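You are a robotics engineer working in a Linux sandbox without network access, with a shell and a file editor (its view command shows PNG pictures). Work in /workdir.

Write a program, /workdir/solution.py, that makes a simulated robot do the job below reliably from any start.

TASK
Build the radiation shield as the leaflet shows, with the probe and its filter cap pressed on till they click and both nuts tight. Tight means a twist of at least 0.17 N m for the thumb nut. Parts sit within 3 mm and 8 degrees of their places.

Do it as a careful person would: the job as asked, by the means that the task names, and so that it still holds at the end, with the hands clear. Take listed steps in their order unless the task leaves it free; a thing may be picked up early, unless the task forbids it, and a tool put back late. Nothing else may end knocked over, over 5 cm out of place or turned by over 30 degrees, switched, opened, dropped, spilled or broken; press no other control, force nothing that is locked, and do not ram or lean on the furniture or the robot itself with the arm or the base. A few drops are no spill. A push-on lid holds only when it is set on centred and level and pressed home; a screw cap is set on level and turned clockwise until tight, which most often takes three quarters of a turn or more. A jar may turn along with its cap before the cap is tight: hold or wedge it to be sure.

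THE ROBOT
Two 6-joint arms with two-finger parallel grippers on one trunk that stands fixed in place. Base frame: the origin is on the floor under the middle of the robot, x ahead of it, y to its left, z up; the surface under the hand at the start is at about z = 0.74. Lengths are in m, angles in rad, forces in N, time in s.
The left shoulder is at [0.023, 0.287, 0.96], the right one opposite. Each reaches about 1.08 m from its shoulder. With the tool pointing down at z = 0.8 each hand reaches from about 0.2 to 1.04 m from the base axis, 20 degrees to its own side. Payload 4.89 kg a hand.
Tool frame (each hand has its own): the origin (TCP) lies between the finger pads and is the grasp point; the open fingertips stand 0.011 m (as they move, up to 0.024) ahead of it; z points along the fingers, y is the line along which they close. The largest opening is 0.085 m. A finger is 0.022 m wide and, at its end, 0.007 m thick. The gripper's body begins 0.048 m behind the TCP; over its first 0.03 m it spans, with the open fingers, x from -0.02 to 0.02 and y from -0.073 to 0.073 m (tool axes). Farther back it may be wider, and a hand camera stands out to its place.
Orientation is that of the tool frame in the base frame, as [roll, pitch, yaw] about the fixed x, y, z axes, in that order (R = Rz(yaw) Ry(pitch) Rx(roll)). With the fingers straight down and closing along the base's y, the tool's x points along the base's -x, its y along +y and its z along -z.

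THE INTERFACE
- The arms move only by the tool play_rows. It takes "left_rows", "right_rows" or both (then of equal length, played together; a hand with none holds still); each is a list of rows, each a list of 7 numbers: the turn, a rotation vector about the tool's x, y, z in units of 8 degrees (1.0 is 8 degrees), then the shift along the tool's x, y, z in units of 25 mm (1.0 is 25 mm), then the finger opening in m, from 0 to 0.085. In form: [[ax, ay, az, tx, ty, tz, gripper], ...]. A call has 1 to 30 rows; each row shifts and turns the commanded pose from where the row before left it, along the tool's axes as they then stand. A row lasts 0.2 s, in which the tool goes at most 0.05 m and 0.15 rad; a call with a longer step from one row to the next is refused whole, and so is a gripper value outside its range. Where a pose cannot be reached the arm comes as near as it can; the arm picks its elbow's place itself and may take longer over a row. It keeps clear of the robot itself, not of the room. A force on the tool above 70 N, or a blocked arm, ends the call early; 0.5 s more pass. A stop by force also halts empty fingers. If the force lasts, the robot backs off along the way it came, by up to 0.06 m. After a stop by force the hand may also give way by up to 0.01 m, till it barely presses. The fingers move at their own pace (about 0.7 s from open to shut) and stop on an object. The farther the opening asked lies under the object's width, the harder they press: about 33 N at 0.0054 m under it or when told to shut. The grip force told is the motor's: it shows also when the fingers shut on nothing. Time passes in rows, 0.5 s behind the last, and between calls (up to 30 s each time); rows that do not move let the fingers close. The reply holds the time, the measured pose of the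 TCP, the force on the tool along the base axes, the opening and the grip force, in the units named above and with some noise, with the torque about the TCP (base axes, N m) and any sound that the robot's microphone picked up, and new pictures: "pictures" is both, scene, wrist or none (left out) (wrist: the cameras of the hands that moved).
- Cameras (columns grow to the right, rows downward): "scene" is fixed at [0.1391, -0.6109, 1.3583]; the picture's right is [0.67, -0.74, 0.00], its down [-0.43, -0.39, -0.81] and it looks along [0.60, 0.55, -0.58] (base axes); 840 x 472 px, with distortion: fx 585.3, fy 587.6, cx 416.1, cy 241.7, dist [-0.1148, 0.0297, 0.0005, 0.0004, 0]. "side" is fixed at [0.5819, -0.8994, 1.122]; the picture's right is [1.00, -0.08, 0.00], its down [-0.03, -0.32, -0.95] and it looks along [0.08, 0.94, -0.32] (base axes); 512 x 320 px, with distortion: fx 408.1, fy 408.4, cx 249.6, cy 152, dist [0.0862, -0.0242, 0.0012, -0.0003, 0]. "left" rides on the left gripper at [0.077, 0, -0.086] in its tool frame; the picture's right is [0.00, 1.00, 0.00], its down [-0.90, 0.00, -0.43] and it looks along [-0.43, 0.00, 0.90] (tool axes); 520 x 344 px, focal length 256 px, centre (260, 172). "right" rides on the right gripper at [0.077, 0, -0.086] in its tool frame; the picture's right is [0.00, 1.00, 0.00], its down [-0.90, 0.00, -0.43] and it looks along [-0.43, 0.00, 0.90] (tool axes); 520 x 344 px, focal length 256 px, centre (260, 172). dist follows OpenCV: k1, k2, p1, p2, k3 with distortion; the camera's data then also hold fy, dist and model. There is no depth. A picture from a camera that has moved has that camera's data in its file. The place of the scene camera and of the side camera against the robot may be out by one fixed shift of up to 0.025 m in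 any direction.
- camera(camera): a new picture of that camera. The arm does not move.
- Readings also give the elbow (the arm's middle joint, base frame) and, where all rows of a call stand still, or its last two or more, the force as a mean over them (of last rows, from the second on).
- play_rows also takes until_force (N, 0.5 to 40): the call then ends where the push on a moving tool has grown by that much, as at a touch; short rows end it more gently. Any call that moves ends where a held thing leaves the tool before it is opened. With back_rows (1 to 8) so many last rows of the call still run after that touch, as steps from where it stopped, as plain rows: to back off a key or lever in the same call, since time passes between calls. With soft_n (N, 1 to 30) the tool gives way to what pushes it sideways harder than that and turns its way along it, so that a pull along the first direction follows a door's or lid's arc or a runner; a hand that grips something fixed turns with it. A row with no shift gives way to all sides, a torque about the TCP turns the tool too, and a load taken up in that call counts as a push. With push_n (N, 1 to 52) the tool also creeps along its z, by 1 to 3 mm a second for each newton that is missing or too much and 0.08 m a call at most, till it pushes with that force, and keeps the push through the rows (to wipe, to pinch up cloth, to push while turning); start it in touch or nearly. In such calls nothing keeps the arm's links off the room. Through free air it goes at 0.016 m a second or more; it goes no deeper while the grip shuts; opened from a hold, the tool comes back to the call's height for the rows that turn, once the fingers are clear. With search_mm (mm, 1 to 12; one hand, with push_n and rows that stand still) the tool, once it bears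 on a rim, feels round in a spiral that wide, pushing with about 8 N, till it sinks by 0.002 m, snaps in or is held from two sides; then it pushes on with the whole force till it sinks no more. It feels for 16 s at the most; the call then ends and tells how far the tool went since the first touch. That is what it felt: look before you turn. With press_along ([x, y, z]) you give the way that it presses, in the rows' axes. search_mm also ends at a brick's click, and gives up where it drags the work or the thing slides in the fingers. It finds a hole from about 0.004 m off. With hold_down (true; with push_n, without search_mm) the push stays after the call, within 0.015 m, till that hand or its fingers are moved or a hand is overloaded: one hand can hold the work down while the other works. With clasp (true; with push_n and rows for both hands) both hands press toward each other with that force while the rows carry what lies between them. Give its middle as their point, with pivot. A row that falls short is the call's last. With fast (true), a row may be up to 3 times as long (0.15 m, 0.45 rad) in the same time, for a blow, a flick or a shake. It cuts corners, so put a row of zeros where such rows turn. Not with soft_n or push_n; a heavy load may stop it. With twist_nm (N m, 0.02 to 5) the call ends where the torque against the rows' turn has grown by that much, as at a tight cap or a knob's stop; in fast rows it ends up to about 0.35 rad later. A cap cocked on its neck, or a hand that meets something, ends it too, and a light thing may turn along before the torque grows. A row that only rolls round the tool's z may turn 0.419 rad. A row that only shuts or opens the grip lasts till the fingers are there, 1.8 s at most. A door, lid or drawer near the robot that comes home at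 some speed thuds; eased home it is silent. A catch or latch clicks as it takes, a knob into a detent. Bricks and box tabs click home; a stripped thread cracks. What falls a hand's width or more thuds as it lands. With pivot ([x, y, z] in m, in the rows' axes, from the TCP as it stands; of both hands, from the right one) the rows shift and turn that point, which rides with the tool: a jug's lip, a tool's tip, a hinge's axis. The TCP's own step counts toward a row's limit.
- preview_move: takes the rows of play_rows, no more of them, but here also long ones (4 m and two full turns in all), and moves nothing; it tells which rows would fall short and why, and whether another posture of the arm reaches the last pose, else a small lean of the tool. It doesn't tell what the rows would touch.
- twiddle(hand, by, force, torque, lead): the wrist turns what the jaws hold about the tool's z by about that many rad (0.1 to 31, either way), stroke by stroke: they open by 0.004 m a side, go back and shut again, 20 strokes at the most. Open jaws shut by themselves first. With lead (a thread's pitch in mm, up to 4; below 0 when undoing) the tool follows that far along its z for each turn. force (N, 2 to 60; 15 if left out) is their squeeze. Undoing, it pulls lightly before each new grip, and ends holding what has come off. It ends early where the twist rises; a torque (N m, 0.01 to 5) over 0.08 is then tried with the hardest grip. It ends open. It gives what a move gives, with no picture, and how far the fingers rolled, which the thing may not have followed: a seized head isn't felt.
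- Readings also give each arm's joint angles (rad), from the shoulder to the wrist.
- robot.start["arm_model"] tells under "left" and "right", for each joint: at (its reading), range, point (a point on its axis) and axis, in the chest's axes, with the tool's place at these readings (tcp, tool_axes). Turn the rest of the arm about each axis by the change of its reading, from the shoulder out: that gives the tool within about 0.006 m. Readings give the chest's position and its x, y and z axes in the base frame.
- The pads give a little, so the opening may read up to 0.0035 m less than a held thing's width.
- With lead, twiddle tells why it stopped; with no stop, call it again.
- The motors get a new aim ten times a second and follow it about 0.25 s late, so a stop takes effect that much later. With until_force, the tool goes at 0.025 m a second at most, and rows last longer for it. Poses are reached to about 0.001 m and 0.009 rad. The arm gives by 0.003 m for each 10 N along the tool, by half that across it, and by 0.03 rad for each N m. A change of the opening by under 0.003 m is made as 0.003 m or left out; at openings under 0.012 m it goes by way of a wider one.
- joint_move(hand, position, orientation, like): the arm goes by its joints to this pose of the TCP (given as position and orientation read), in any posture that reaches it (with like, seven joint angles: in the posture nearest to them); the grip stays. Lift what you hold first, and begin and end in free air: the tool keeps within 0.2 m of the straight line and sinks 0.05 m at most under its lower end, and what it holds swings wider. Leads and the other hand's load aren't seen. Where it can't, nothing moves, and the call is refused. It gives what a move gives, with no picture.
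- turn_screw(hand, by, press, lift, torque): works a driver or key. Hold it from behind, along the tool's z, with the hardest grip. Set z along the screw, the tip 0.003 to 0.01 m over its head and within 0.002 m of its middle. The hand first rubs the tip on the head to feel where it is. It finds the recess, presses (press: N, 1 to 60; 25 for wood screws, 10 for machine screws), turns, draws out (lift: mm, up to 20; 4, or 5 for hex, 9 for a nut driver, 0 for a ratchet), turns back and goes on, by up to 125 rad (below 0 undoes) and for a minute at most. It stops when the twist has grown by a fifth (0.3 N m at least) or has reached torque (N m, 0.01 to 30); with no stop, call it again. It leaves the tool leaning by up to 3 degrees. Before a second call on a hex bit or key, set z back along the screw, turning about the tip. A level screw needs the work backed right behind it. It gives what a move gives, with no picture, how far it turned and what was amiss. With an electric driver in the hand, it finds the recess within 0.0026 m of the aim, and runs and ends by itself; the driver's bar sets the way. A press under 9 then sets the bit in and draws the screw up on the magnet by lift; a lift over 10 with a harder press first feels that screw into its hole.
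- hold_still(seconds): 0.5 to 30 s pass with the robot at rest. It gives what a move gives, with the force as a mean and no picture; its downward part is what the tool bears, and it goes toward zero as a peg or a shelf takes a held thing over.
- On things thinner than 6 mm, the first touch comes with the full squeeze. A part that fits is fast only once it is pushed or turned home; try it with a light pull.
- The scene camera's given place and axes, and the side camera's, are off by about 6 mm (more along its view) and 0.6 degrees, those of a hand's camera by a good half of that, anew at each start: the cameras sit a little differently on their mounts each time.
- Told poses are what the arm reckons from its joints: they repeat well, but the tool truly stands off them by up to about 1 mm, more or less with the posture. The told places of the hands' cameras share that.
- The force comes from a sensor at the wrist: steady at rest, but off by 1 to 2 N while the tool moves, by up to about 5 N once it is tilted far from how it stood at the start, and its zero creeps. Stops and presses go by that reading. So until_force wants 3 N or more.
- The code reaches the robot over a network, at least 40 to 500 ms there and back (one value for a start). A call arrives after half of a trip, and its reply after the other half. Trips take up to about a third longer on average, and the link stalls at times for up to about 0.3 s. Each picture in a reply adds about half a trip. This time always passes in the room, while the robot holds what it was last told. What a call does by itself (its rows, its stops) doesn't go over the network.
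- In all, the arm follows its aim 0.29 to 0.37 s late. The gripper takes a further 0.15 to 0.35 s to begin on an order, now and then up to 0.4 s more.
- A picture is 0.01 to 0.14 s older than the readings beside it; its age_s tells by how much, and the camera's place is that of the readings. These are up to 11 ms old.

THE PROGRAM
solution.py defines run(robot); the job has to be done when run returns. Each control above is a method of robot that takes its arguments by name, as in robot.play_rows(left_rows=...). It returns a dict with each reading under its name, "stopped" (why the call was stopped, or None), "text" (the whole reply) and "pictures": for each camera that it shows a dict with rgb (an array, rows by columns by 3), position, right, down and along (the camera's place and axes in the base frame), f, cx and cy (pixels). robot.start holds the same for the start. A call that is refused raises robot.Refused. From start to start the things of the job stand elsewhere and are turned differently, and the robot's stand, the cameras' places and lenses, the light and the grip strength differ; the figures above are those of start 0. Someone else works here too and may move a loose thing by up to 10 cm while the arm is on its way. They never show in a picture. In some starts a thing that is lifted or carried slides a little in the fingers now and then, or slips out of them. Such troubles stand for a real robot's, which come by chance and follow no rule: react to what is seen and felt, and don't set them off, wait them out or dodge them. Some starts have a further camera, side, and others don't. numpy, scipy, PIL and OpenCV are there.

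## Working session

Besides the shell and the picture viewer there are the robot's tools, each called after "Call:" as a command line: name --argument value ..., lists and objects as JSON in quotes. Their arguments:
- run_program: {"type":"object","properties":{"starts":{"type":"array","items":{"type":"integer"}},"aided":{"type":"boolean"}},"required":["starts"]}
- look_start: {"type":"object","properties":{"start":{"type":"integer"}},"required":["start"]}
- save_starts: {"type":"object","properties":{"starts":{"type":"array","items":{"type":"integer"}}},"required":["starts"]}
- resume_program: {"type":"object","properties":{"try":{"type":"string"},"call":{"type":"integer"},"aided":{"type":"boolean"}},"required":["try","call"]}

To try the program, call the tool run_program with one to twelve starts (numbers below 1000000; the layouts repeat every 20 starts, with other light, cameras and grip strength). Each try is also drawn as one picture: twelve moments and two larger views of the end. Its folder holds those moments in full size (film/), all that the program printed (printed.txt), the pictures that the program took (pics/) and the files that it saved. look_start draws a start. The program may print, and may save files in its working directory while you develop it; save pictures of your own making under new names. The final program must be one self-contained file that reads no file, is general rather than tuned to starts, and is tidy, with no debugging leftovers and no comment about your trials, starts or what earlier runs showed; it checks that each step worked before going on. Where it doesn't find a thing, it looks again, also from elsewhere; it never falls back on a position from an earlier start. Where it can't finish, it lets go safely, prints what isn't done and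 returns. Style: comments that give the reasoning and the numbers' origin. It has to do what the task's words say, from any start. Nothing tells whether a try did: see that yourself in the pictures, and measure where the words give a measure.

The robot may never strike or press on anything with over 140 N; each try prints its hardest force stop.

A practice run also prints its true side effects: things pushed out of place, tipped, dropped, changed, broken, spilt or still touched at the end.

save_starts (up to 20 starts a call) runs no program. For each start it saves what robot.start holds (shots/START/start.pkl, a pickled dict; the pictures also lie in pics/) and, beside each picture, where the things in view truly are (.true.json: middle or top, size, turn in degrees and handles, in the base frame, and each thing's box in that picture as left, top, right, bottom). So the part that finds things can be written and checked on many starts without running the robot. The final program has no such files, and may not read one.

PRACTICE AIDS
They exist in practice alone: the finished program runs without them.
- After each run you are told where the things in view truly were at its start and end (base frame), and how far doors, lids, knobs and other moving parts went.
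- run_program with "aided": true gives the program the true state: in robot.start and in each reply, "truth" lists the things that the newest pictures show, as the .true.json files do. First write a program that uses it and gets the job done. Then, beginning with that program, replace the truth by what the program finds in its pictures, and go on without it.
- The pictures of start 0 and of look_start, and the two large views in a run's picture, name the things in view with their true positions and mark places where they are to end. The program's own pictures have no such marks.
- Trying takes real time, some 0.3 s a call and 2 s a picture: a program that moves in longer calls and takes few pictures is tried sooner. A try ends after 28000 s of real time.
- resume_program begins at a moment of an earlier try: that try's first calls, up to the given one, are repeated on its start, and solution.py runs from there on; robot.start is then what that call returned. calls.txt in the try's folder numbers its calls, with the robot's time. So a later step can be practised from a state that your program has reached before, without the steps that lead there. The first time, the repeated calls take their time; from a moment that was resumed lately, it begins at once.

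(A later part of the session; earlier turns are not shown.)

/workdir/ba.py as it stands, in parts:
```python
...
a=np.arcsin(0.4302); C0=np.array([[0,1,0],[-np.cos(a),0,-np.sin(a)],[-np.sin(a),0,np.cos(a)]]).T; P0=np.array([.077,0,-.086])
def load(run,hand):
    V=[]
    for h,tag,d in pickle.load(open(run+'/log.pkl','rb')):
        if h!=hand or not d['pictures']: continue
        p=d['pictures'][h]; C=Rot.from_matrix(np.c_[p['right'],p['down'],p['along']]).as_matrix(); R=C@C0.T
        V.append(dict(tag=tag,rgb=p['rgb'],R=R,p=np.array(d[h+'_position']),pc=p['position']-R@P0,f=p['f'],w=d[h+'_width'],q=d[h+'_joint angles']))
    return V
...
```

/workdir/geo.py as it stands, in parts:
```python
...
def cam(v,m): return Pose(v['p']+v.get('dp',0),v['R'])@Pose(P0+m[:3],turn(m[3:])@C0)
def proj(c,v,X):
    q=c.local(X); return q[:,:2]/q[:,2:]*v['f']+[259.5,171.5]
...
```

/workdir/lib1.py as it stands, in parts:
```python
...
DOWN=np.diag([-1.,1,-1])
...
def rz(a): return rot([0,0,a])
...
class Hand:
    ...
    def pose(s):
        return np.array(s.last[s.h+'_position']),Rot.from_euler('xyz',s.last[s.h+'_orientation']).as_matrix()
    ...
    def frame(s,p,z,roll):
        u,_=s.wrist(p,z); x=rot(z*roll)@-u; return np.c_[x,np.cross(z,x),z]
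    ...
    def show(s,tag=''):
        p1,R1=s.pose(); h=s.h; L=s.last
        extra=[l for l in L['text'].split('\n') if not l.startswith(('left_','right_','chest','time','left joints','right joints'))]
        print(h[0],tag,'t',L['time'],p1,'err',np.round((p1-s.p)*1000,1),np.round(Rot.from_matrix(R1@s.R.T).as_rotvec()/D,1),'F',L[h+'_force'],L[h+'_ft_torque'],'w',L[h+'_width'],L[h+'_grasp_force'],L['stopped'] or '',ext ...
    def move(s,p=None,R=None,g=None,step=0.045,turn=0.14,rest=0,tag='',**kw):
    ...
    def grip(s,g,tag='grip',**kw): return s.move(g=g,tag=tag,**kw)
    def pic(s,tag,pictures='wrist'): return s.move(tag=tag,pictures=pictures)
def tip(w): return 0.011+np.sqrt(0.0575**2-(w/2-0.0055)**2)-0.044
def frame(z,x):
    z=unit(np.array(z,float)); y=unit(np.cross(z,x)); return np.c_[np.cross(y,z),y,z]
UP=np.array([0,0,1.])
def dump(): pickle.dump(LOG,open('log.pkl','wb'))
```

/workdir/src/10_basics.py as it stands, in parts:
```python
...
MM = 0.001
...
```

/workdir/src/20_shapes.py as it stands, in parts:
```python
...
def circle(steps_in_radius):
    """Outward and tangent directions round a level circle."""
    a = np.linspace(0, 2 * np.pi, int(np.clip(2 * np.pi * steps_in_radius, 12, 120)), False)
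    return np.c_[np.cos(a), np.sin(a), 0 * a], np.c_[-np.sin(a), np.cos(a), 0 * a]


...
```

View /workdir/v/a.png

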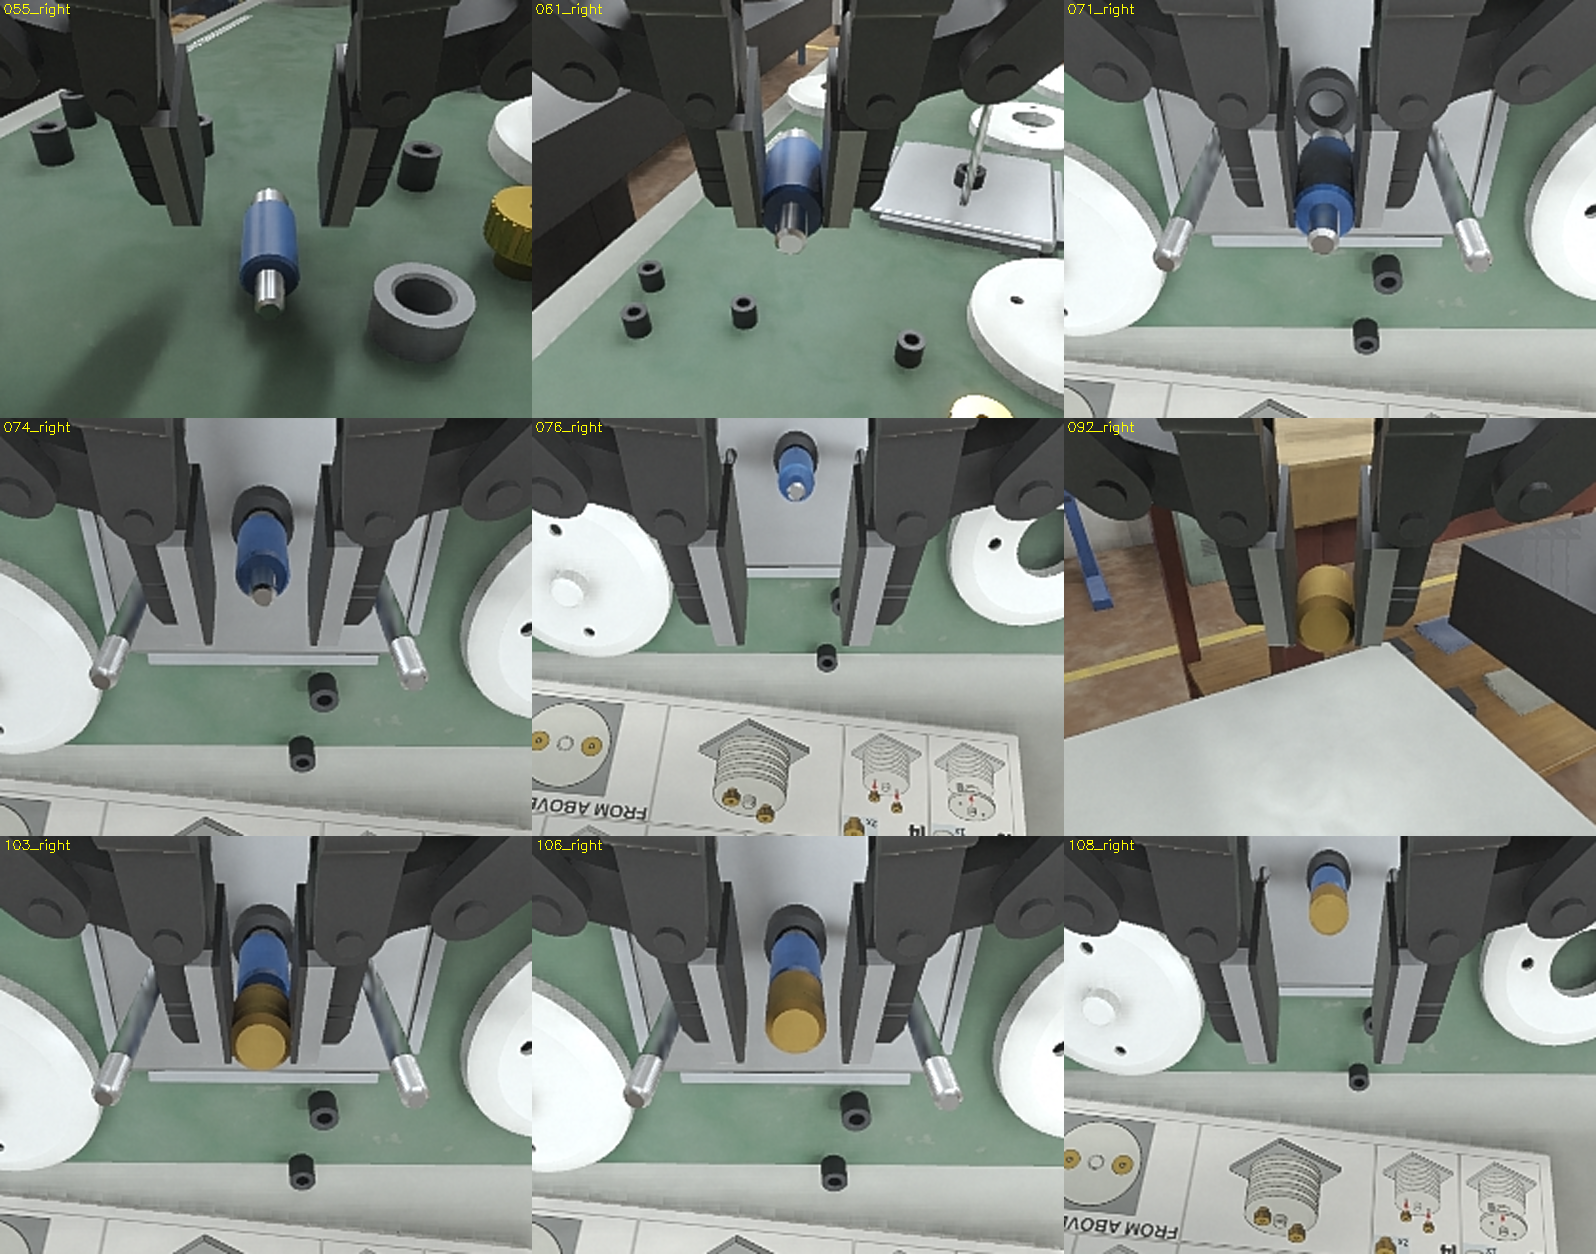

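View /workdir/v/b.png

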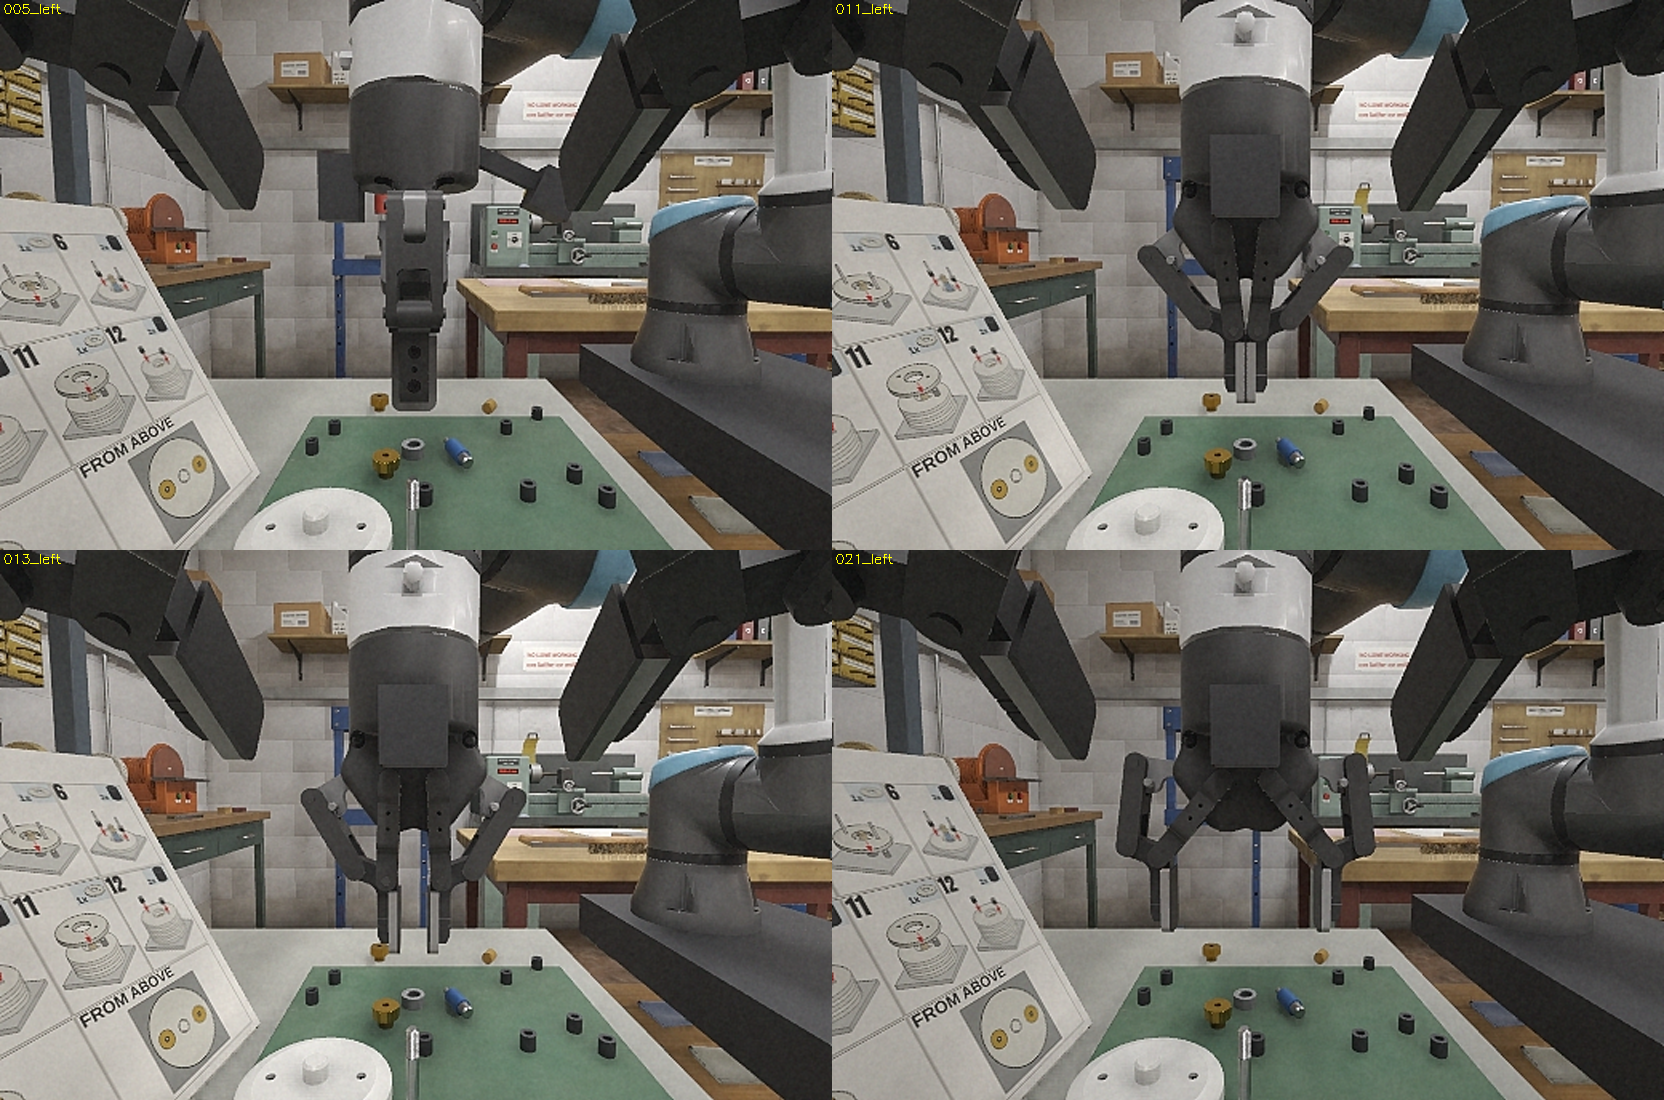

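```bash
cd /workdir; python3 - <<'E'
from geo import *
V=[v for v in load('runs/005_start9','left')]
ims=[]
for i in (0,2,3,4,6):
    v=V[i]; c=cam(v,np.zeros(6)); xs,zs=np.meshgrid(np.arange(-80,110,.5),np.arange(180,-40,-.5))
    X=np.c_[.45-xs.ravel()*MM,np.full(xs.size,-.1),.9+zs.ravel()*MM]; uv=proj(c,v,X).reshape(*xs.shape,2).astype(np.float32)
    im=cv2.resize(cv2.remap(v['rgb'][...,::-1],uv[...,0],uv[...,1],cv2.INTER_CUBIC),None,fx=1.5,fy=1.5); im=(255*(im/255.)**.6).astype(np.uint8)
    for x in range(-80,110,20):
        for z in range(-20,181,20): cv2.circle(im,((x+80)*3,(180-z)*3),2 if x or z else 4,(0,0,255),-1)
    ims.append(im)
cv2.imwrite('v/a.png',np.hstack([ims[0],ims[2],ims[4]]))
E
cat lib1.py > solution.py; cat >> solution.py <<'E'
def run(robot):
  try:
    L,R=Hand(robot,'left'),Hand(robot,'right')
    B=np.array([0.4498,-0.010,0.76]); Y=np.array([0,1.,0])
    R.move([*B[:2],0.93],rz(90*D)@DOWN,g=0.0)
    R.move(B+UP*(0.085+0.024),rest=2)
    R.move(B+UP*(0.05+0.024),step=0.002,until_force=3,tag='touchcap')
    for f in (10,20,30,40,50): R.move(rest=8,push_n=f,tag='press%d'%f)
    R.move([*B[:2],0.93],g=0.04); R.pic('pressed','both')
    sp=[[.5777,.01087],[.53478,.01889],[.3408,-.32287],[.28533,-.19016],[.55663,-.277],[.29287,-.36177],[.43969,-.19302],[.34978,-.198],[.29893,-.22501],[.54163,-.32191]]
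    pl=[([.4947,.1348],90),([.552,.29],110),([.313,.311],94),([.2948,.1575],114.6)]
    for lev in range(5):
        for side in (1,-1):
            s=sp.pop(0); hz=0.004+tip(0.014)
            R.move([*s,0.92],DOWN,g=0.026); R.move([*s,0.77+hz],rest=1); R.move([*s,0.75+hz],step=0.01,rest=1); R.grip(0.0)
            R.move([*s,0.91]); t=B+Y*side*0.033
            R.move(t+UP*(0.104+hz),rest=2,tag='spover',pictures='wrist')
            R.move(t+UP*(max(0.03,lev*0.0165-0.003)+hz),step=0.005,until_force=4,tag='spin',pictures='wrist')
            R.grip(0.02); R.move([*t[:2],0.92],rest=1,tag='spdone',pictures='wrist')
        if lev==4: break
        R.move([0.45,-0.3,0.95])
        c,yaw=pl.pop(0); hd=np.array([np.cos(yaw*D),np.sin(yaw*D),0]); Rg=frame(-UP,hd); off=np.array([0,1.,0])*0.0358; hz=0.003+tip(0.039)
        p=np.array([*c,0.75+hz])+Rg@off*np.sign(-(Rg@off)[0])
        L.move([*p[:2],0.9],Rg,g=0.052); L.move(p+UP*0.02,rest=2,tag='plpre',pictures='wrist'); L.move(p,step=0.005,until_force=5); L.grip(0.0)
        L.move([*p[:2],0.91],step=0.02); t=B-np.array([0.0358,0,0])
        L.move([*t[:2],0.91],frame(-UP,Y)); L.move(t+UP*(0.093+hz),step=0.01,rest=2,tag='plover',pictures='both')
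        L.move(t+UP*(0.045+hz),step=0.004,until_force=4,tag='plin',pictures='both')
        L.grip(0.046,pictures='both'); L.move([*t[:2],0.92],rest=1,tag='pldone',pictures='both'); L.move([0.45,0.3,0.95])
    c=[.52063,-.14308]; hz=0.017+tip(0.016); Rg=rz(0.8*D)@DOWN
    R.move([*c,0.92],Rg,g=0.03); R.move([*c,0.75+hz],step=0.02,rest=2); R.grip(0.0); R.move([*c,0.93],step=0.02)
    R.move([*B[:2],0.93],rz(90*D)@DOWN); R.move(B+UP*(0.093+hz),step=0.01,rest=2,tag='roofover',pictures='both')
    R.move(B+UP*(0.06+hz),step=0.004,until_force=4,tag='roofin',pictures='both'); R.grip(0.03); R.move([*B[:2],0.93],rest=1,tag='roofdone',pictures='both')
    c=[.49668,-.41278]; hz=0.0145+tip(0.025)
    R.move([*c,0.92],DOWN,g=0.04); R.move([*c,0.74+hz],step=0.02,rest=2); R.grip(0.0); R.move([*c,0.93],step=0.02)
    t=B+Y*0.033; R.move([*t[:2],0.93]); R.move(t+UP*(0.104+hz),rest=2,tag='nutover',pictures='both')
    R.move(t+UP*(0.08+hz),step=0.002,until_force=4,tag='nutin',pictures='both')
  finally: dump()
E
tail -2 runs/005_start9/calls.txt
```

```text
87 175.0 s play_rows
88 181.5 s play_rows
```

Call:
resume_program --try "005_start9" --call 88

```text
start 9: the program ran to its end; ended at 513 s after 164 calls; force stops 0; side effects: shield nut is still touched; picture: runs/006_start9/film.png
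truly, at the start (base frame, m): rod spacer middle [0.578, 0.011, 0.757], turned 12.0 degrees; rod spacer middle [0.535, 0.019, 0.757], turned -8.0 degrees; louvre plate middle [0.313, 0.311, 0.757], turned 94.0 degrees; rod spacer middle [0.341, -0.323, 0.757], turned 66.0 degrees; rod spacer middle [0.285, -0.19, 0.757], turned 8.0 degrees; louvre plate middle [0.295, 0.157, 0.757], turned 115.0 degrees; rod spacer middle [0.557, -0.277, 0.757], turned 142.0 degrees; rod spacer middle [0.293, -0.362, 0.757], turned 57.0 degrees; louvre plate middle [0.552, 0.29, 0.757], turned -70.0 degrees; rod spacer middle [0.44, -0.193, 0.757], turned -139.0 degrees; rod spacer middle [0.35, -0.198, 0.757], turned 85.0 degrees; louvre plate middle [0.495, 0.135, 0.757], turned -90.0 degrees; rod spacer middle [0.299, -0.225, 0.757], turned -49.0 degrees; rod spacer middle [0.542, -0.322, 0.757], turned -153.0 degrees; shield roof middle [0.521, -0.143, 0.763], turned -179.0 degrees; air probe middle [0.405, -0.264, 0.758], turned 103.0 degrees
truly, at the end (base frame, m): rod spacer middle [0.45, 0.023, 0.767], turned -2.0 degrees; rod spacer middle [0.449, -0.043, 0.767], turned 11.0 degrees; louvre plate middle [0.313, 0.311, 0.757], turned 94.0 degrees; rod spacer middle [0.45, 0.023, 0.784], turned 43.0 degrees; rod spacer middle [0.45, -0.043, 0.784], turned 2.0 degrees; louvre plate middle [0.45, -0.009, 0.813], turned 89.0 degrees; rod spacer middle [0.45, 0.023, 0.8], turned 140.0 degrees; rod spacer middle [0.293, -0.362, 0.757], turned 57.0 degrees; louvre plate middle [0.45, -0.01, 0.787], turned -90.0 degrees; rod spacer middle [0.449, 0.023, 0.814], turned -120.0 degrees; rod spacer middle [0.45, -0.042, 0.801], turned 98.0 degrees; louvre plate middle [0.45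, -0.01, 0.77], turned -90.0 degrees; rod spacer middle [0.45, 0.023, 0.833], turned -46.0 degrees; rod spacer middle [0.45, -0.043, 0.821], turned -148.0 degrees; shield roof middle [0.45, -0.01, 0.837], turned -90.0 degrees; air probe middle [0.452, -0.01, 0.787], turned 164.0 degrees
3 -0.1432  0.7923] err [ 0.7 -0.1  0.9] [-0.1 -0.4 -0. ] F [-0.3, 0.1, -0.2] [-0.01, -0.05, -0.01] w 0.0189 30.8  
r  t 484.0 [ 0.5201 -0.1429  0.9309] err [-0.5  0.2  0.9] [-0.2 -0.4 -0. ] F [-0.4, 0.2, -0.6] [-0.05, -0.05, -0.02] w 0.0189 30.7  
r  t 487.2 [ 0.4498 -0.009   0.9301] err [0.  1.  0.1] [-0.  -0.1 -0.3] F [-0.2, -0.4, -0.7] [0.03, -0.03, -0.02] w 0.0189 31.0  
r roofover t 489.3 [ 0.4499 -0.0096  0.8945] err [0.1 0.4 0.1] [-0.1 -0.3 -0.3] F [0.1, -0.3, -0.4] [0.02, 0.02, 0.0] w 0.0189 30.7  
r roofin t 491.6 [ 0.4501 -0.0098  0.8762] err [ 0.3  0.2 14.8] [-0.2 -0.3 -0.3] F [0.1, -0.8, -1.2] [-0.03, 0.03, -0.01] w 0.0189 30.9 stopped in row 7 (right hand): the force on the tool changed by as much as was asked; the commanded pose now lies on the row's line, as far along as the tool got ["stopped in row 7 (right hand): the force on the tool changed by as much as was asked; the commanded pose now lies on the row's line, as far along as the tool got"]
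r grip t 493.3 [ 0.4501 -0.0098  0.8765] err [0.  0.  0.3] [-0.1 -0.3 -0.3] F [0.2, 0.1, -0.5] [-0.04, 0.03, -0.01] w 0.0296 0.1  
r roofdone t 494.8 [ 0.4495 -0.0098  0.9313] err [-0.3  0.2  1.3] [-0.1 -0.3 -0.3] F [-0.6, 0.1, -0.7] [-0.03, -0.08, -0.03] w 0.0296 0.1  
r  t 498.3 [ 0.4948 -0.4129  0.923 ] err [-1.9 -0.1  3. ] [-0.2 -0.3 -0.1] F [0.2, 0.0, -0.3] [-0.04, 0.04, -0.01] w 0.0407 0.0  
r  t 501.2 [ 0.4972 -0.413   0.7781] err [ 0.5 -0.2 -0.5] [-0.3 -0.3  0. ] F [-0.5, 0.2, 0.1] [-0.05, -0.07, 0.0] w 0.0403 0.1  
r grip t 502.6 [ 0.4972 -0.4131  0.7782] err [ 0.5 -0.3 -0.4] [-0.4 -0.4 -0. ] F [-0.5, 0.0, 0.2] [-0.04, -0.08, -0.01] w 0.0239 30.6  
r  t 505.1 [ 0.4964 -0.4128  0.9293] err [-0.3 -0.  -0.7] [-0.3 -0.3 -0. ] F [-0.1, 0.5, -0.9] [-0.08, -0.02, -0.01] w 0.0239 31.1  
r  t 508.4 [0.4512 0.0236 0.9278] err [ 1.4  0.6 -2.2] [-0.1 -0.4 -0.3] F [-0.6, -0.4, -0.4] [0.03, -0.09, -0.01] w 0.0239 30.9  
r nutover t 509.9 [0.4506 0.0228 0.9025] err [ 0.8 -0.2 -0.1] [-0.1 -0.4 -0.3] F [-0.8, -0.3, -0.7] [0.02, -0.12, 0.0] w 0.0239 31.3  
r nutin t 512.7 [0.4503 0.023  0.8889] err [ 0.5  0.  10.3] [-0.1 -0.4 -0.3] F [-0.3, 0.6, 0.5] [-0.05, -0.04, 0.0] w 0.0231 30.9 stopped in row 10 (right hand): the force on the tool changed by as much as was asked; the commanded pose now lies on the row's line, as far along as the tool got ["stopped in row 10 (right hand): the force on the tool changed by as much as was asked; the commanded pose now lies on the row's line, as far along as the tool got"]
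```

```bash
cd /workdir; ls runs; grep -vE "^[lr]  t .*  $" runs/006*/printed.txt | sed -E 's/stopped in row ([0-9]+).*/STOP \1/; s/\] \[[^]]*\] F/] F/' | grep -v -E "spdone|spover" | cut -c1-200
```

```text
002_start0
003_start0
004_start9
005_start9
006_start9
r touchcap t 189.2 [ 0.4514 -0.0104  0.8535] err [ 1.6 -0.4 19.5] F [0.4, 0.3, 0.3] [-0.08, 0.05, -0.01] w 0.0 25.2 STOP 10
r press10 t 191.9 [ 0.4523 -0.0099  0.8501] err [ 0.9  0.5 -3.4] F [-0.2, 0.4, 9.9] [-0.09, -0.01, -0.01] w 0.0 20.5  
r press20 t 194.6 [ 0.4524 -0.0099  0.8438] err [ 0.1  0.  -6.3] F [-1.4, -2.4, 19.7] [-0.2, 0.01, 0.0] w 0.0 20.9  ['heard: snap, snap']
r press30 t 197.3 [ 0.4526 -0.0098  0.8437] err [ 0.2  0.1 -0.1] F [-3.0, -4.1, 29.5] [-0.23, 0.08, 0.02] w 0.0 21.0  
r press40 t 200.0 [ 0.4528 -0.0096  0.8437] err [ 0.4  0.3 -0.1] F [-4.0, -3.5, 41.2] [-0.28, 0.11, 0.01] w 0.0 21.3  
r press50 t 202.6 [ 0.4531 -0.0093  0.8437] err [ 0.7  0.6 -0.1] F [-5.7, -5.1, 48.3] [-0.24, 0.11, 0.0] w 0.0 20.6  
r pressed t 205.7 [ 0.4482 -0.0104  0.9088] err [ 0.   0.  -0.1] F [0.2, 0.4, -0.8] [-0.06, 0.02, -0.02] w 0.0399 0.1  
r grip t 214.0 [0.5784 0.01   0.7777] err [ 0.7 -0.9 -0.8] F [-0.1, 0.6, 0.5] [-0.09, -0.02, 0.0] w 0.0137 30.4  
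r spin t 221.3 [0.4504 0.023  0.8177] err [ 0.6  0.  -0.8] F [0.4, 0.6, 0.2] [-0.1, 0.04, -0.01] w 0.0137 31.3  
r grip t 223.4 [0.4504 0.023  0.8177] err [ 0.6  0.  -0.8] F [0.3, 1.0, 0.1] [-0.16, 0.03, -0.01] w 0.0195 0.1  
r grip t 232.1 [0.5355 0.0186 0.7773] err [ 0.7 -0.3 -1.2] F [-0.2, 0.6, 0.1] [-0.11, -0.02, -0.01] w 0.0137 31.2  
r spin t 239.5 [ 0.4507 -0.043   0.8191] err [0.9 0.  0.6] F [0.0, 0.0, 0.2] [-0.02, -0.01, -0.01] w 0.0137 31.0  
r grip t 241.7 [ 0.4506 -0.043   0.8191] err [0.8 0.  0.6] F [0.0, -0.3, 0.0] [0.02, 0.0, -0.01] w 0.0204 0.1  
l plpre t 250.9 [0.459  0.1351 0.7959] err [0.1 0.3 0.1] F [0.0, 0.4, 0.2] [-0.03, 0.01, 0.0] w 0.0525 0.1  
l grip t 255.1 [0.4589 0.1354 0.7761] err [0.  0.6 0.3] F [-0.2, 0.9, -1.2] [-0.1, -0.02, 0.0] w 0.0376 30.2  
l plover t 261.1 [ 0.4133 -0.0095  0.8788] err [-0.7  0.5  0. ] F [-0.6, 0.5, -0.2] [-0.06, -0.07, 0.01] w 0.0376 30.3  
l plin t 263.3 [ 0.4138 -0.0097  0.8609] err [-0.2  0.3 30.1] F [0.7, -0.2, -0.7] [0.03, -0.01, -0.04] w 0.0376 30.7 STOP 7
l grip t 265.0 [ 0.4138 -0.0097  0.861 ] err [0.  0.  0.1] F [-0.1, 0.1, -0.2] [0.0, -0.01, 0.0] w 0.0468 0.0  
l pldone t 266.7 [ 0.4138 -0.0098  0.9203] err [-0.2  0.2  0.3] F [0.6, 0.3, -0.2] [-0.02, 0.06, 0.0] w 0.0468 0.1  
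r grip t 275.6 [ 0.3414 -0.3232  0.7796] err [ 0.6 -0.3  1.1] F [0.3, 0.0, 0.4] [-0.01, 0.04, -0.01] w 0.0141 30.9  
r spin t 284.2 [0.4501 0.0231 0.8185] err [0.3 0.1 0. ] F [-0.1, 0.9, 0.3] [-0.1, -0.05, 0.0] w 0.0128 30.5  
r grip t 285.8 [0.4501 0.023  0.8184] err [ 0.3  0.  -0.1] F [-0.5, 0.5, 0.3] [-0.09, -0.07, 0.01] w 0.0199 0.1  
r grip t 294.4 [ 0.2859 -0.1904  0.7788] err [ 0.6 -0.2  0.3] F [-0.4, 0.0, 0.0] [-0.02, -0.07, -0.02] w 0.0137 31.1  
r spin t 301.2 [ 0.4502 -0.0429  0.849 ] err [ 0.4  0.1 30.5] F [0.0, 0.5, -0.5] [-0.08, 0.0, -0.02] w 0.0137 30.4 STOP 11
r grip t 302.8 [ 0.4502 -0.0429  0.8493] err [0.  0.  0.3] F [-0.6, 0.2, -0.3] [-0.05, -0.08, -0.02] w 0.0204 0.1  
l plpre t 309.8 [0.518  0.2778 0.7964] err [-0.4  0.   0.6] F [0.3, 0.7, 0.1] [-0.09, 0.01, 0.0] w 0.0517 0.1  
l grip t 314.2 [0.5179 0.278  0.7767] err [-0.5  0.2  0.9] F [0.0, 0.8, -0.6] [-0.09, -0.01, 0.0] w 0.0376 30.6  
l plover t 320.8 [ 0.4124 -0.0101  0.8787] err [-1.6 -0.1 -0.1] F [-0.4, 0.8, 0.1] [-0.11, -0.07, 0.0] w 0.0376 30.2  
l plin t 322.7 [ 0.4131 -0.0098  0.8684] err [-0.9  0.2 37.6] F [0.9, 0.2, -1.1] [0.01, 0.04, -0.03] w 0.0376 30.6 STOP 5
l grip t 324.4 [ 0.4131 -0.0099  0.8686] err [ 0.  -0.1  0.2] F [0.6, 0.1, -0.4] [0.01, 0.06, -0.01] w 0.0468 0.1  
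l pldone t 326.1 [ 0.4132 -0.0099  0.9206] err [-0.8  0.1  0.6] F [-0.2, 1.2, -0.8] [-0.16, -0.05, -0.01] w 0.0468 0.1  
r grip t 335.1 [ 0.5578 -0.2779  0.7785] err [ 1.2 -0.9  0. ] F [-0.5, 0.4, 0.2] [-0.07, -0.09, -0.02] w 0.0132 30.5  
r spin t 343.5 [0.4499 0.0223 0.8217] err [ 0.1 -0.7  3.2] F [-0.2, 0.5, 1.1] [-0.06, -0.08, 0.0] w 0.0132 31.3 STOP 15
r grip t 345.1 [0.4499 0.0222 0.8217] err [ 0.  -0.1  0. ] F [-0.6, 0.0, 0.0] [-0.02, -0.09, -0.01] w 0.0204 0.0  
r  t 351.4 [ 0.2929 -0.3624  0.8358] err [ 0.  -0.6 37.3] F [-0.5, 0.5, 0.4] [-0.1, -0.08, -0.01] w 0.0265 0.1  ["right hand out of reach, approached as far as the arm can: row 3 (row 3: the arm would
r  t 352.4 [ 0.2928 -0.3624  0.8358] err [-0.1 -0.6 57.3] F [-0.4, 0.4, -0.1] [-0.07, -0.06, -0.01] w 0.0265 0.0  ["right hand out of reach, approached as far as the arm can: row 1 (row 1: the arm wou
r grip t 354.1 [ 0.2929 -0.3624  0.8358] err [0.1 0.  0. ] F [-0.2, 0.3, 0.5] [-0.07, -0.04, 0.0] w 0.0 22.4  
r spin t 359.8 [ 0.4501 -0.0433  0.8837] err [ 0.3 -0.3 65.2] F [-0.2, -0.1, 1.6] [-0.01, 0.03, 0.0] w 0.0 20.6 STOP 4
r grip t 361.4 [ 0.4501 -0.0433  0.8837] err [0. 0. 0.] F [-0.1, -0.3, -0.2] [0.03, -0.02, -0.01] w 0.0199 0.0  
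l plpre t 368.2 [0.2779 0.3099 0.8297] err [ 0.6  1.4 33.9] F [0.0, 0.5, -0.6] [-0.06, -0.03, 0.0] w 0.0517 0.1  ["left hand out of reach, approached as far as the arm can: row 3 (row 3: the arm would
l  t 369.4 [0.2778 0.3098 0.8297] err [ 0.5  1.3 53.9] F [0.0, 0.3, -0.6] [-0.03, -0.03, 0.0] w 0.0517 0.1  ["left hand out of reach, approached as far as the arm can: row 1 (row 1: the arm would meet
l grip t 371.1 [0.2778 0.3098 0.8297] err [0. 0. 0.] F [0.0, 0.4, -0.3] [-0.04, -0.03, 0.0] w 0.0 25.4  
l plover t 377.3 [ 0.4142 -0.009   0.8792] err [0.2 1.  0.4] F [0.0, 0.3, -0.8] [-0.03, -0.03, 0.0] w 0.0 25.1  
l plin t 380.8 [ 0.4147 -0.0095  0.8318] err [0.7 0.5 1. ] F [0.1, 0.4, 0.0] [-0.05, 0.0, 0.0] w 0.0 25.0  
l grip t 382.7 [ 0.4142 -0.0095  0.8318] err [0.2 0.5 1. ] F [-2.9, 0.6, -0.1] [-0.07, -0.05, 0.0] w 0.046 0.1  
l pldone t 384.3 [ 0.4141 -0.0092  0.9204] err [0.1 0.8 0.4] F [0.4, 1.1, -0.6] [-0.13, 0.02, -0.01] w 0.046 0.0  
r grip t 393.1 [ 0.4402 -0.1927  0.778 ] err [ 0.5  0.3 -0.5] F [-0.6, -0.7, -0.1] [0.08, -0.1, -0.02] w 0.0132 30.7  
r spin t 398.3 [0.4502 0.024  0.8858] err [ 0.4  1.  50.8] F [-0.5, -0.2, -0.5] [-0.06, -0.05, -0.02] w 0.0132 30.7 STOP 3
r grip t 399.9 [0.4499 0.0238 0.8866] err [-0.3 -0.2  0.8] F [-0.4, 0.5, -0.3] [-0.08, -0.05, -0.02] w 0.0204 0.1  
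r grip t 408.4 [ 0.3496 -0.198   0.7782] err [-0.2  0.  -0.3] F [-0.4, 0.0, -0.2] [-0.02, -0.06, -0.02] w 0.0132 30.5  
r spin t 415.5 [ 0.4497 -0.0423  0.8348] err [-0.1  0.7 -0.2] F [0.6, 0.3, -0.5] [-0.06, 0.09, 0.0] w 0.0132 30.9  
r grip t 417.1 [ 0.4497 -0.0424  0.8348] err [-0.1  0.6 -0.2] F [0.1, 0.2, -0.2] [-0.04, 0.01, 0.0] w 0.0204 0.0  
l plpre t 424.7 [0.2617 0.1437 0.7961] err [-0.5  1.1  0.3] F [0.2, -0.2, -0.5] [0.04, 0.01, 0.01] w 0.0521 0.2  
l grip t 428.1 [0.2625 0.1436 0.7763] err [0.3 1.  0.5] F [-0.4, 0.4, 0.0] [-0.07, -0.09, -0.01] w 0.038 30.9  
l plover t 434.1 [ 0.4135 -0.0097  0.8793] err [-0.5  0.3  0.5] F [-0.4, 0.5, -0.2] [-0.06, -0.05, 0.0] w 0.038 31.1  
l plin t 436.4 [ 0.414  -0.0094  0.8608] err [ 0.   0.6 30. ] F [1.0, 0.0, -1.2] [0.04, 0.01, -0.01] w 0.038 31.0 STOP 7
l grip t 438.1 [ 0.414  -0.0094  0.8609] err [0.  0.  0.1] F [0.1, -0.2, -0.7] [0.02, 0.0, 0.0] w 0.046 0.0  
l pldone t 439.8 [ 0.4136 -0.0105  0.9204] err [-0.4 -0.5  0.4] F [-0.4, 0.0, -0.8] [-0.01, -0.07, -0.01] w 0.046 0.0  
r grip t 448.9 [ 0.3004 -0.2249  0.7775] err [ 1.5  0.1 -1. ] F [-0.4, -0.1, 0.3] [0.0, -0.06, 0.0] w 0.0132 30.9  
r spin t 455.7 [0.4504 0.0231 0.8513] err [ 0.6  0.1 -0.2] F [0.1, 0.3, 0.6] [-0.02, 0.02, -0.01] w 0.0132 30.6  
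r grip t 457.6 [0.4504 0.0231 0.8513] err [ 0.6  0.1 -0.2] F [0.1, 0.0, -0.5] [-0.01, 0.01, -0.01] w 0.0199 0.0  
r grip t 466.7 [ 0.5411 -0.3227  0.7798] err [-0.5 -0.8  1.3] F [0.1, 0.2, -0.2] [-0.03, 0.02, -0.01] w 0.0141 30.8  
r spin t 472.9 [ 0.4496 -0.0436  0.8743] err [-0.2 -0.6 22.8] F [-0.6, 0.1, -0.5] [-0.02, -0.08, -0.02] w 0.0141 30.0 STOP 6
r grip t 474.5 [ 0.4495 -0.0435  0.8746] err [-0.1  0.1  0.3] F [-0.2, 0.0, -0.3] [-0.01, -0.04, -0.01] w 0.0199 0.0  
r grip t 481.7 [ 0.5213 -0.1432  0.7923] err [ 0.7 -0.1  0.9] F [-0.3, 0.1, -0.2] [-0.01, -0.05, -0.01] w 0.0189 30.8  
r roofover t 489.3 [ 0.4499 -0.0096  0.8945] err [0.1 0.4 0.1] F [0.1, -0.3, -0.4] [0.02, 0.02, 0.0] w 0.0189 30.7  
r roofin t 491.6 [ 0.4501 -0.0098  0.8762] err [ 0.3  0.2 14.8] F [0.1, -0.8, -1.2] [-0.03, 0.03, -0.01] w 0.0189 30.9 STOP 7
r grip t 493.3 [ 0.4501 -0.0098  0.8765] err [0.  0.  0.3] F [0.2, 0.1, -0.5] [-0.04, 0.03, -0.01] w 0.0296 0.1  
r roofdone t 494.8 [ 0.4495 -0.0098  0.9313] err [-0.3  0.2  1.3] F [-0.6, 0.1, -0.7] [-0.03, -0.08, -0.03] w 0.0296 0.1  
r grip t 502.6 [ 0.4972 -0.4131  0.7782] err [ 0.5 -0.3 -0.4] F [-0.5, 0.0, 0.2] [-0.04, -0.08, -0.01] w 0.0239 30.6  
r nutover t 509.9 [0.4506 0.0228 0.9025] err [ 0.8 -0.2 -0.1] F [-0.8, -0.3, -0.7] [0.02, -0.12, 0.0] w 0.0239 31.3  
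r nutin t 512.7 [0.4503 0.023  0.8889] err [ 0.5  0.  10.3] F [-0.3, 0.6, 0.5] [-0.05, -0.04, 0.0] w 0.0231 30.9 STOP 10
```

View /workdir/v/a.png

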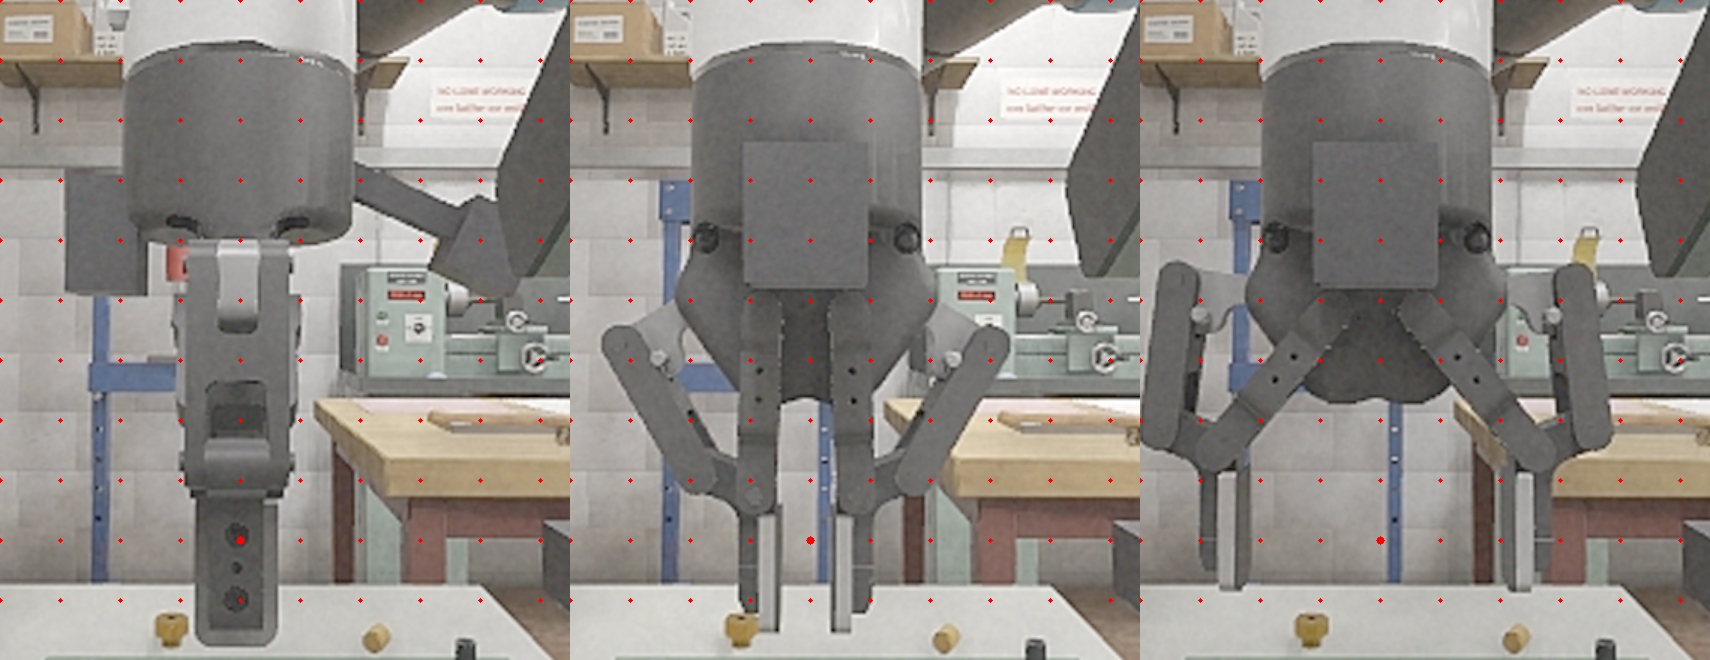

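```bash
cd /workdir; cat > show.py <<'E'
import sys,pickle,cv2,numpy as np
# show.py run out cols scale crop tag[:n]...
run,out,cols,sc,crop=sys.argv[1:6]; cols=int(cols); sc=float(sc); c=list(map(int,crop.split(',')))
L=[(h,t,d) for h,t,d in pickle.load(open(run+'/log.pkl','rb')) if d['pictures']]; ims=[]
for a in sys.argv[6:]:
    t,n=(a+':0').split(':')[:2]; h,t,d=[x for x in L if x[1]==t][int(n)]
    im=cv2.resize(d['pictures'][h]['rgb'][c[1]:c[3],c[0]:c[2]][::-1,::-1,::-1],None,fx=sc,fy=sc,interpolation=cv2.INTER_CUBIC); cv2.putText(im,a,(3,13),0,.5,(0,255,255)); ims.append(im)
while len(ims)%cols: ims.append(ims[0]*0)
cv2.imwrite(out,np.vstack([np.hstack(ims[i:i+cols]) for i in range(0,len(ims),cols)]))
E
python3 show.py runs/006_start9 v/a.png 4 1.3 100,60,420,330 spover:0 spin:0 spdone:0 spdone:3 plpre:0 plover:0 plin:0 pldone:0 spover:4 pldone:1 roofover roofin roofdone nutover nutin pressed
cat lib1.py > solution.py; cat >> solution.py <<'E'
def run(robot):
  try:
    L,R=Hand(robot,'left'),Hand(robot,'right')
    R.grip(0.034); R.pic('free')
    for by,kw in ((3.0,{}),(6.28,{}),(12.0,dict(torque=0.25)),(25.0,dict(torque=0.25))):
        t=time.time()
        R.last=robot.twiddle(hand='right',by=by,lead=1.0,**kw); R.p,R.R=R.pose(); R.g=R.last['right_width']; R.show('tw'); print(time.time()-t,R.last['right_joint angles']); R.pic('tw')
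  finally: dump()
E
tail -1 runs/006_start9/calls.txt
```

```text
252 512.7 s play_rows
```

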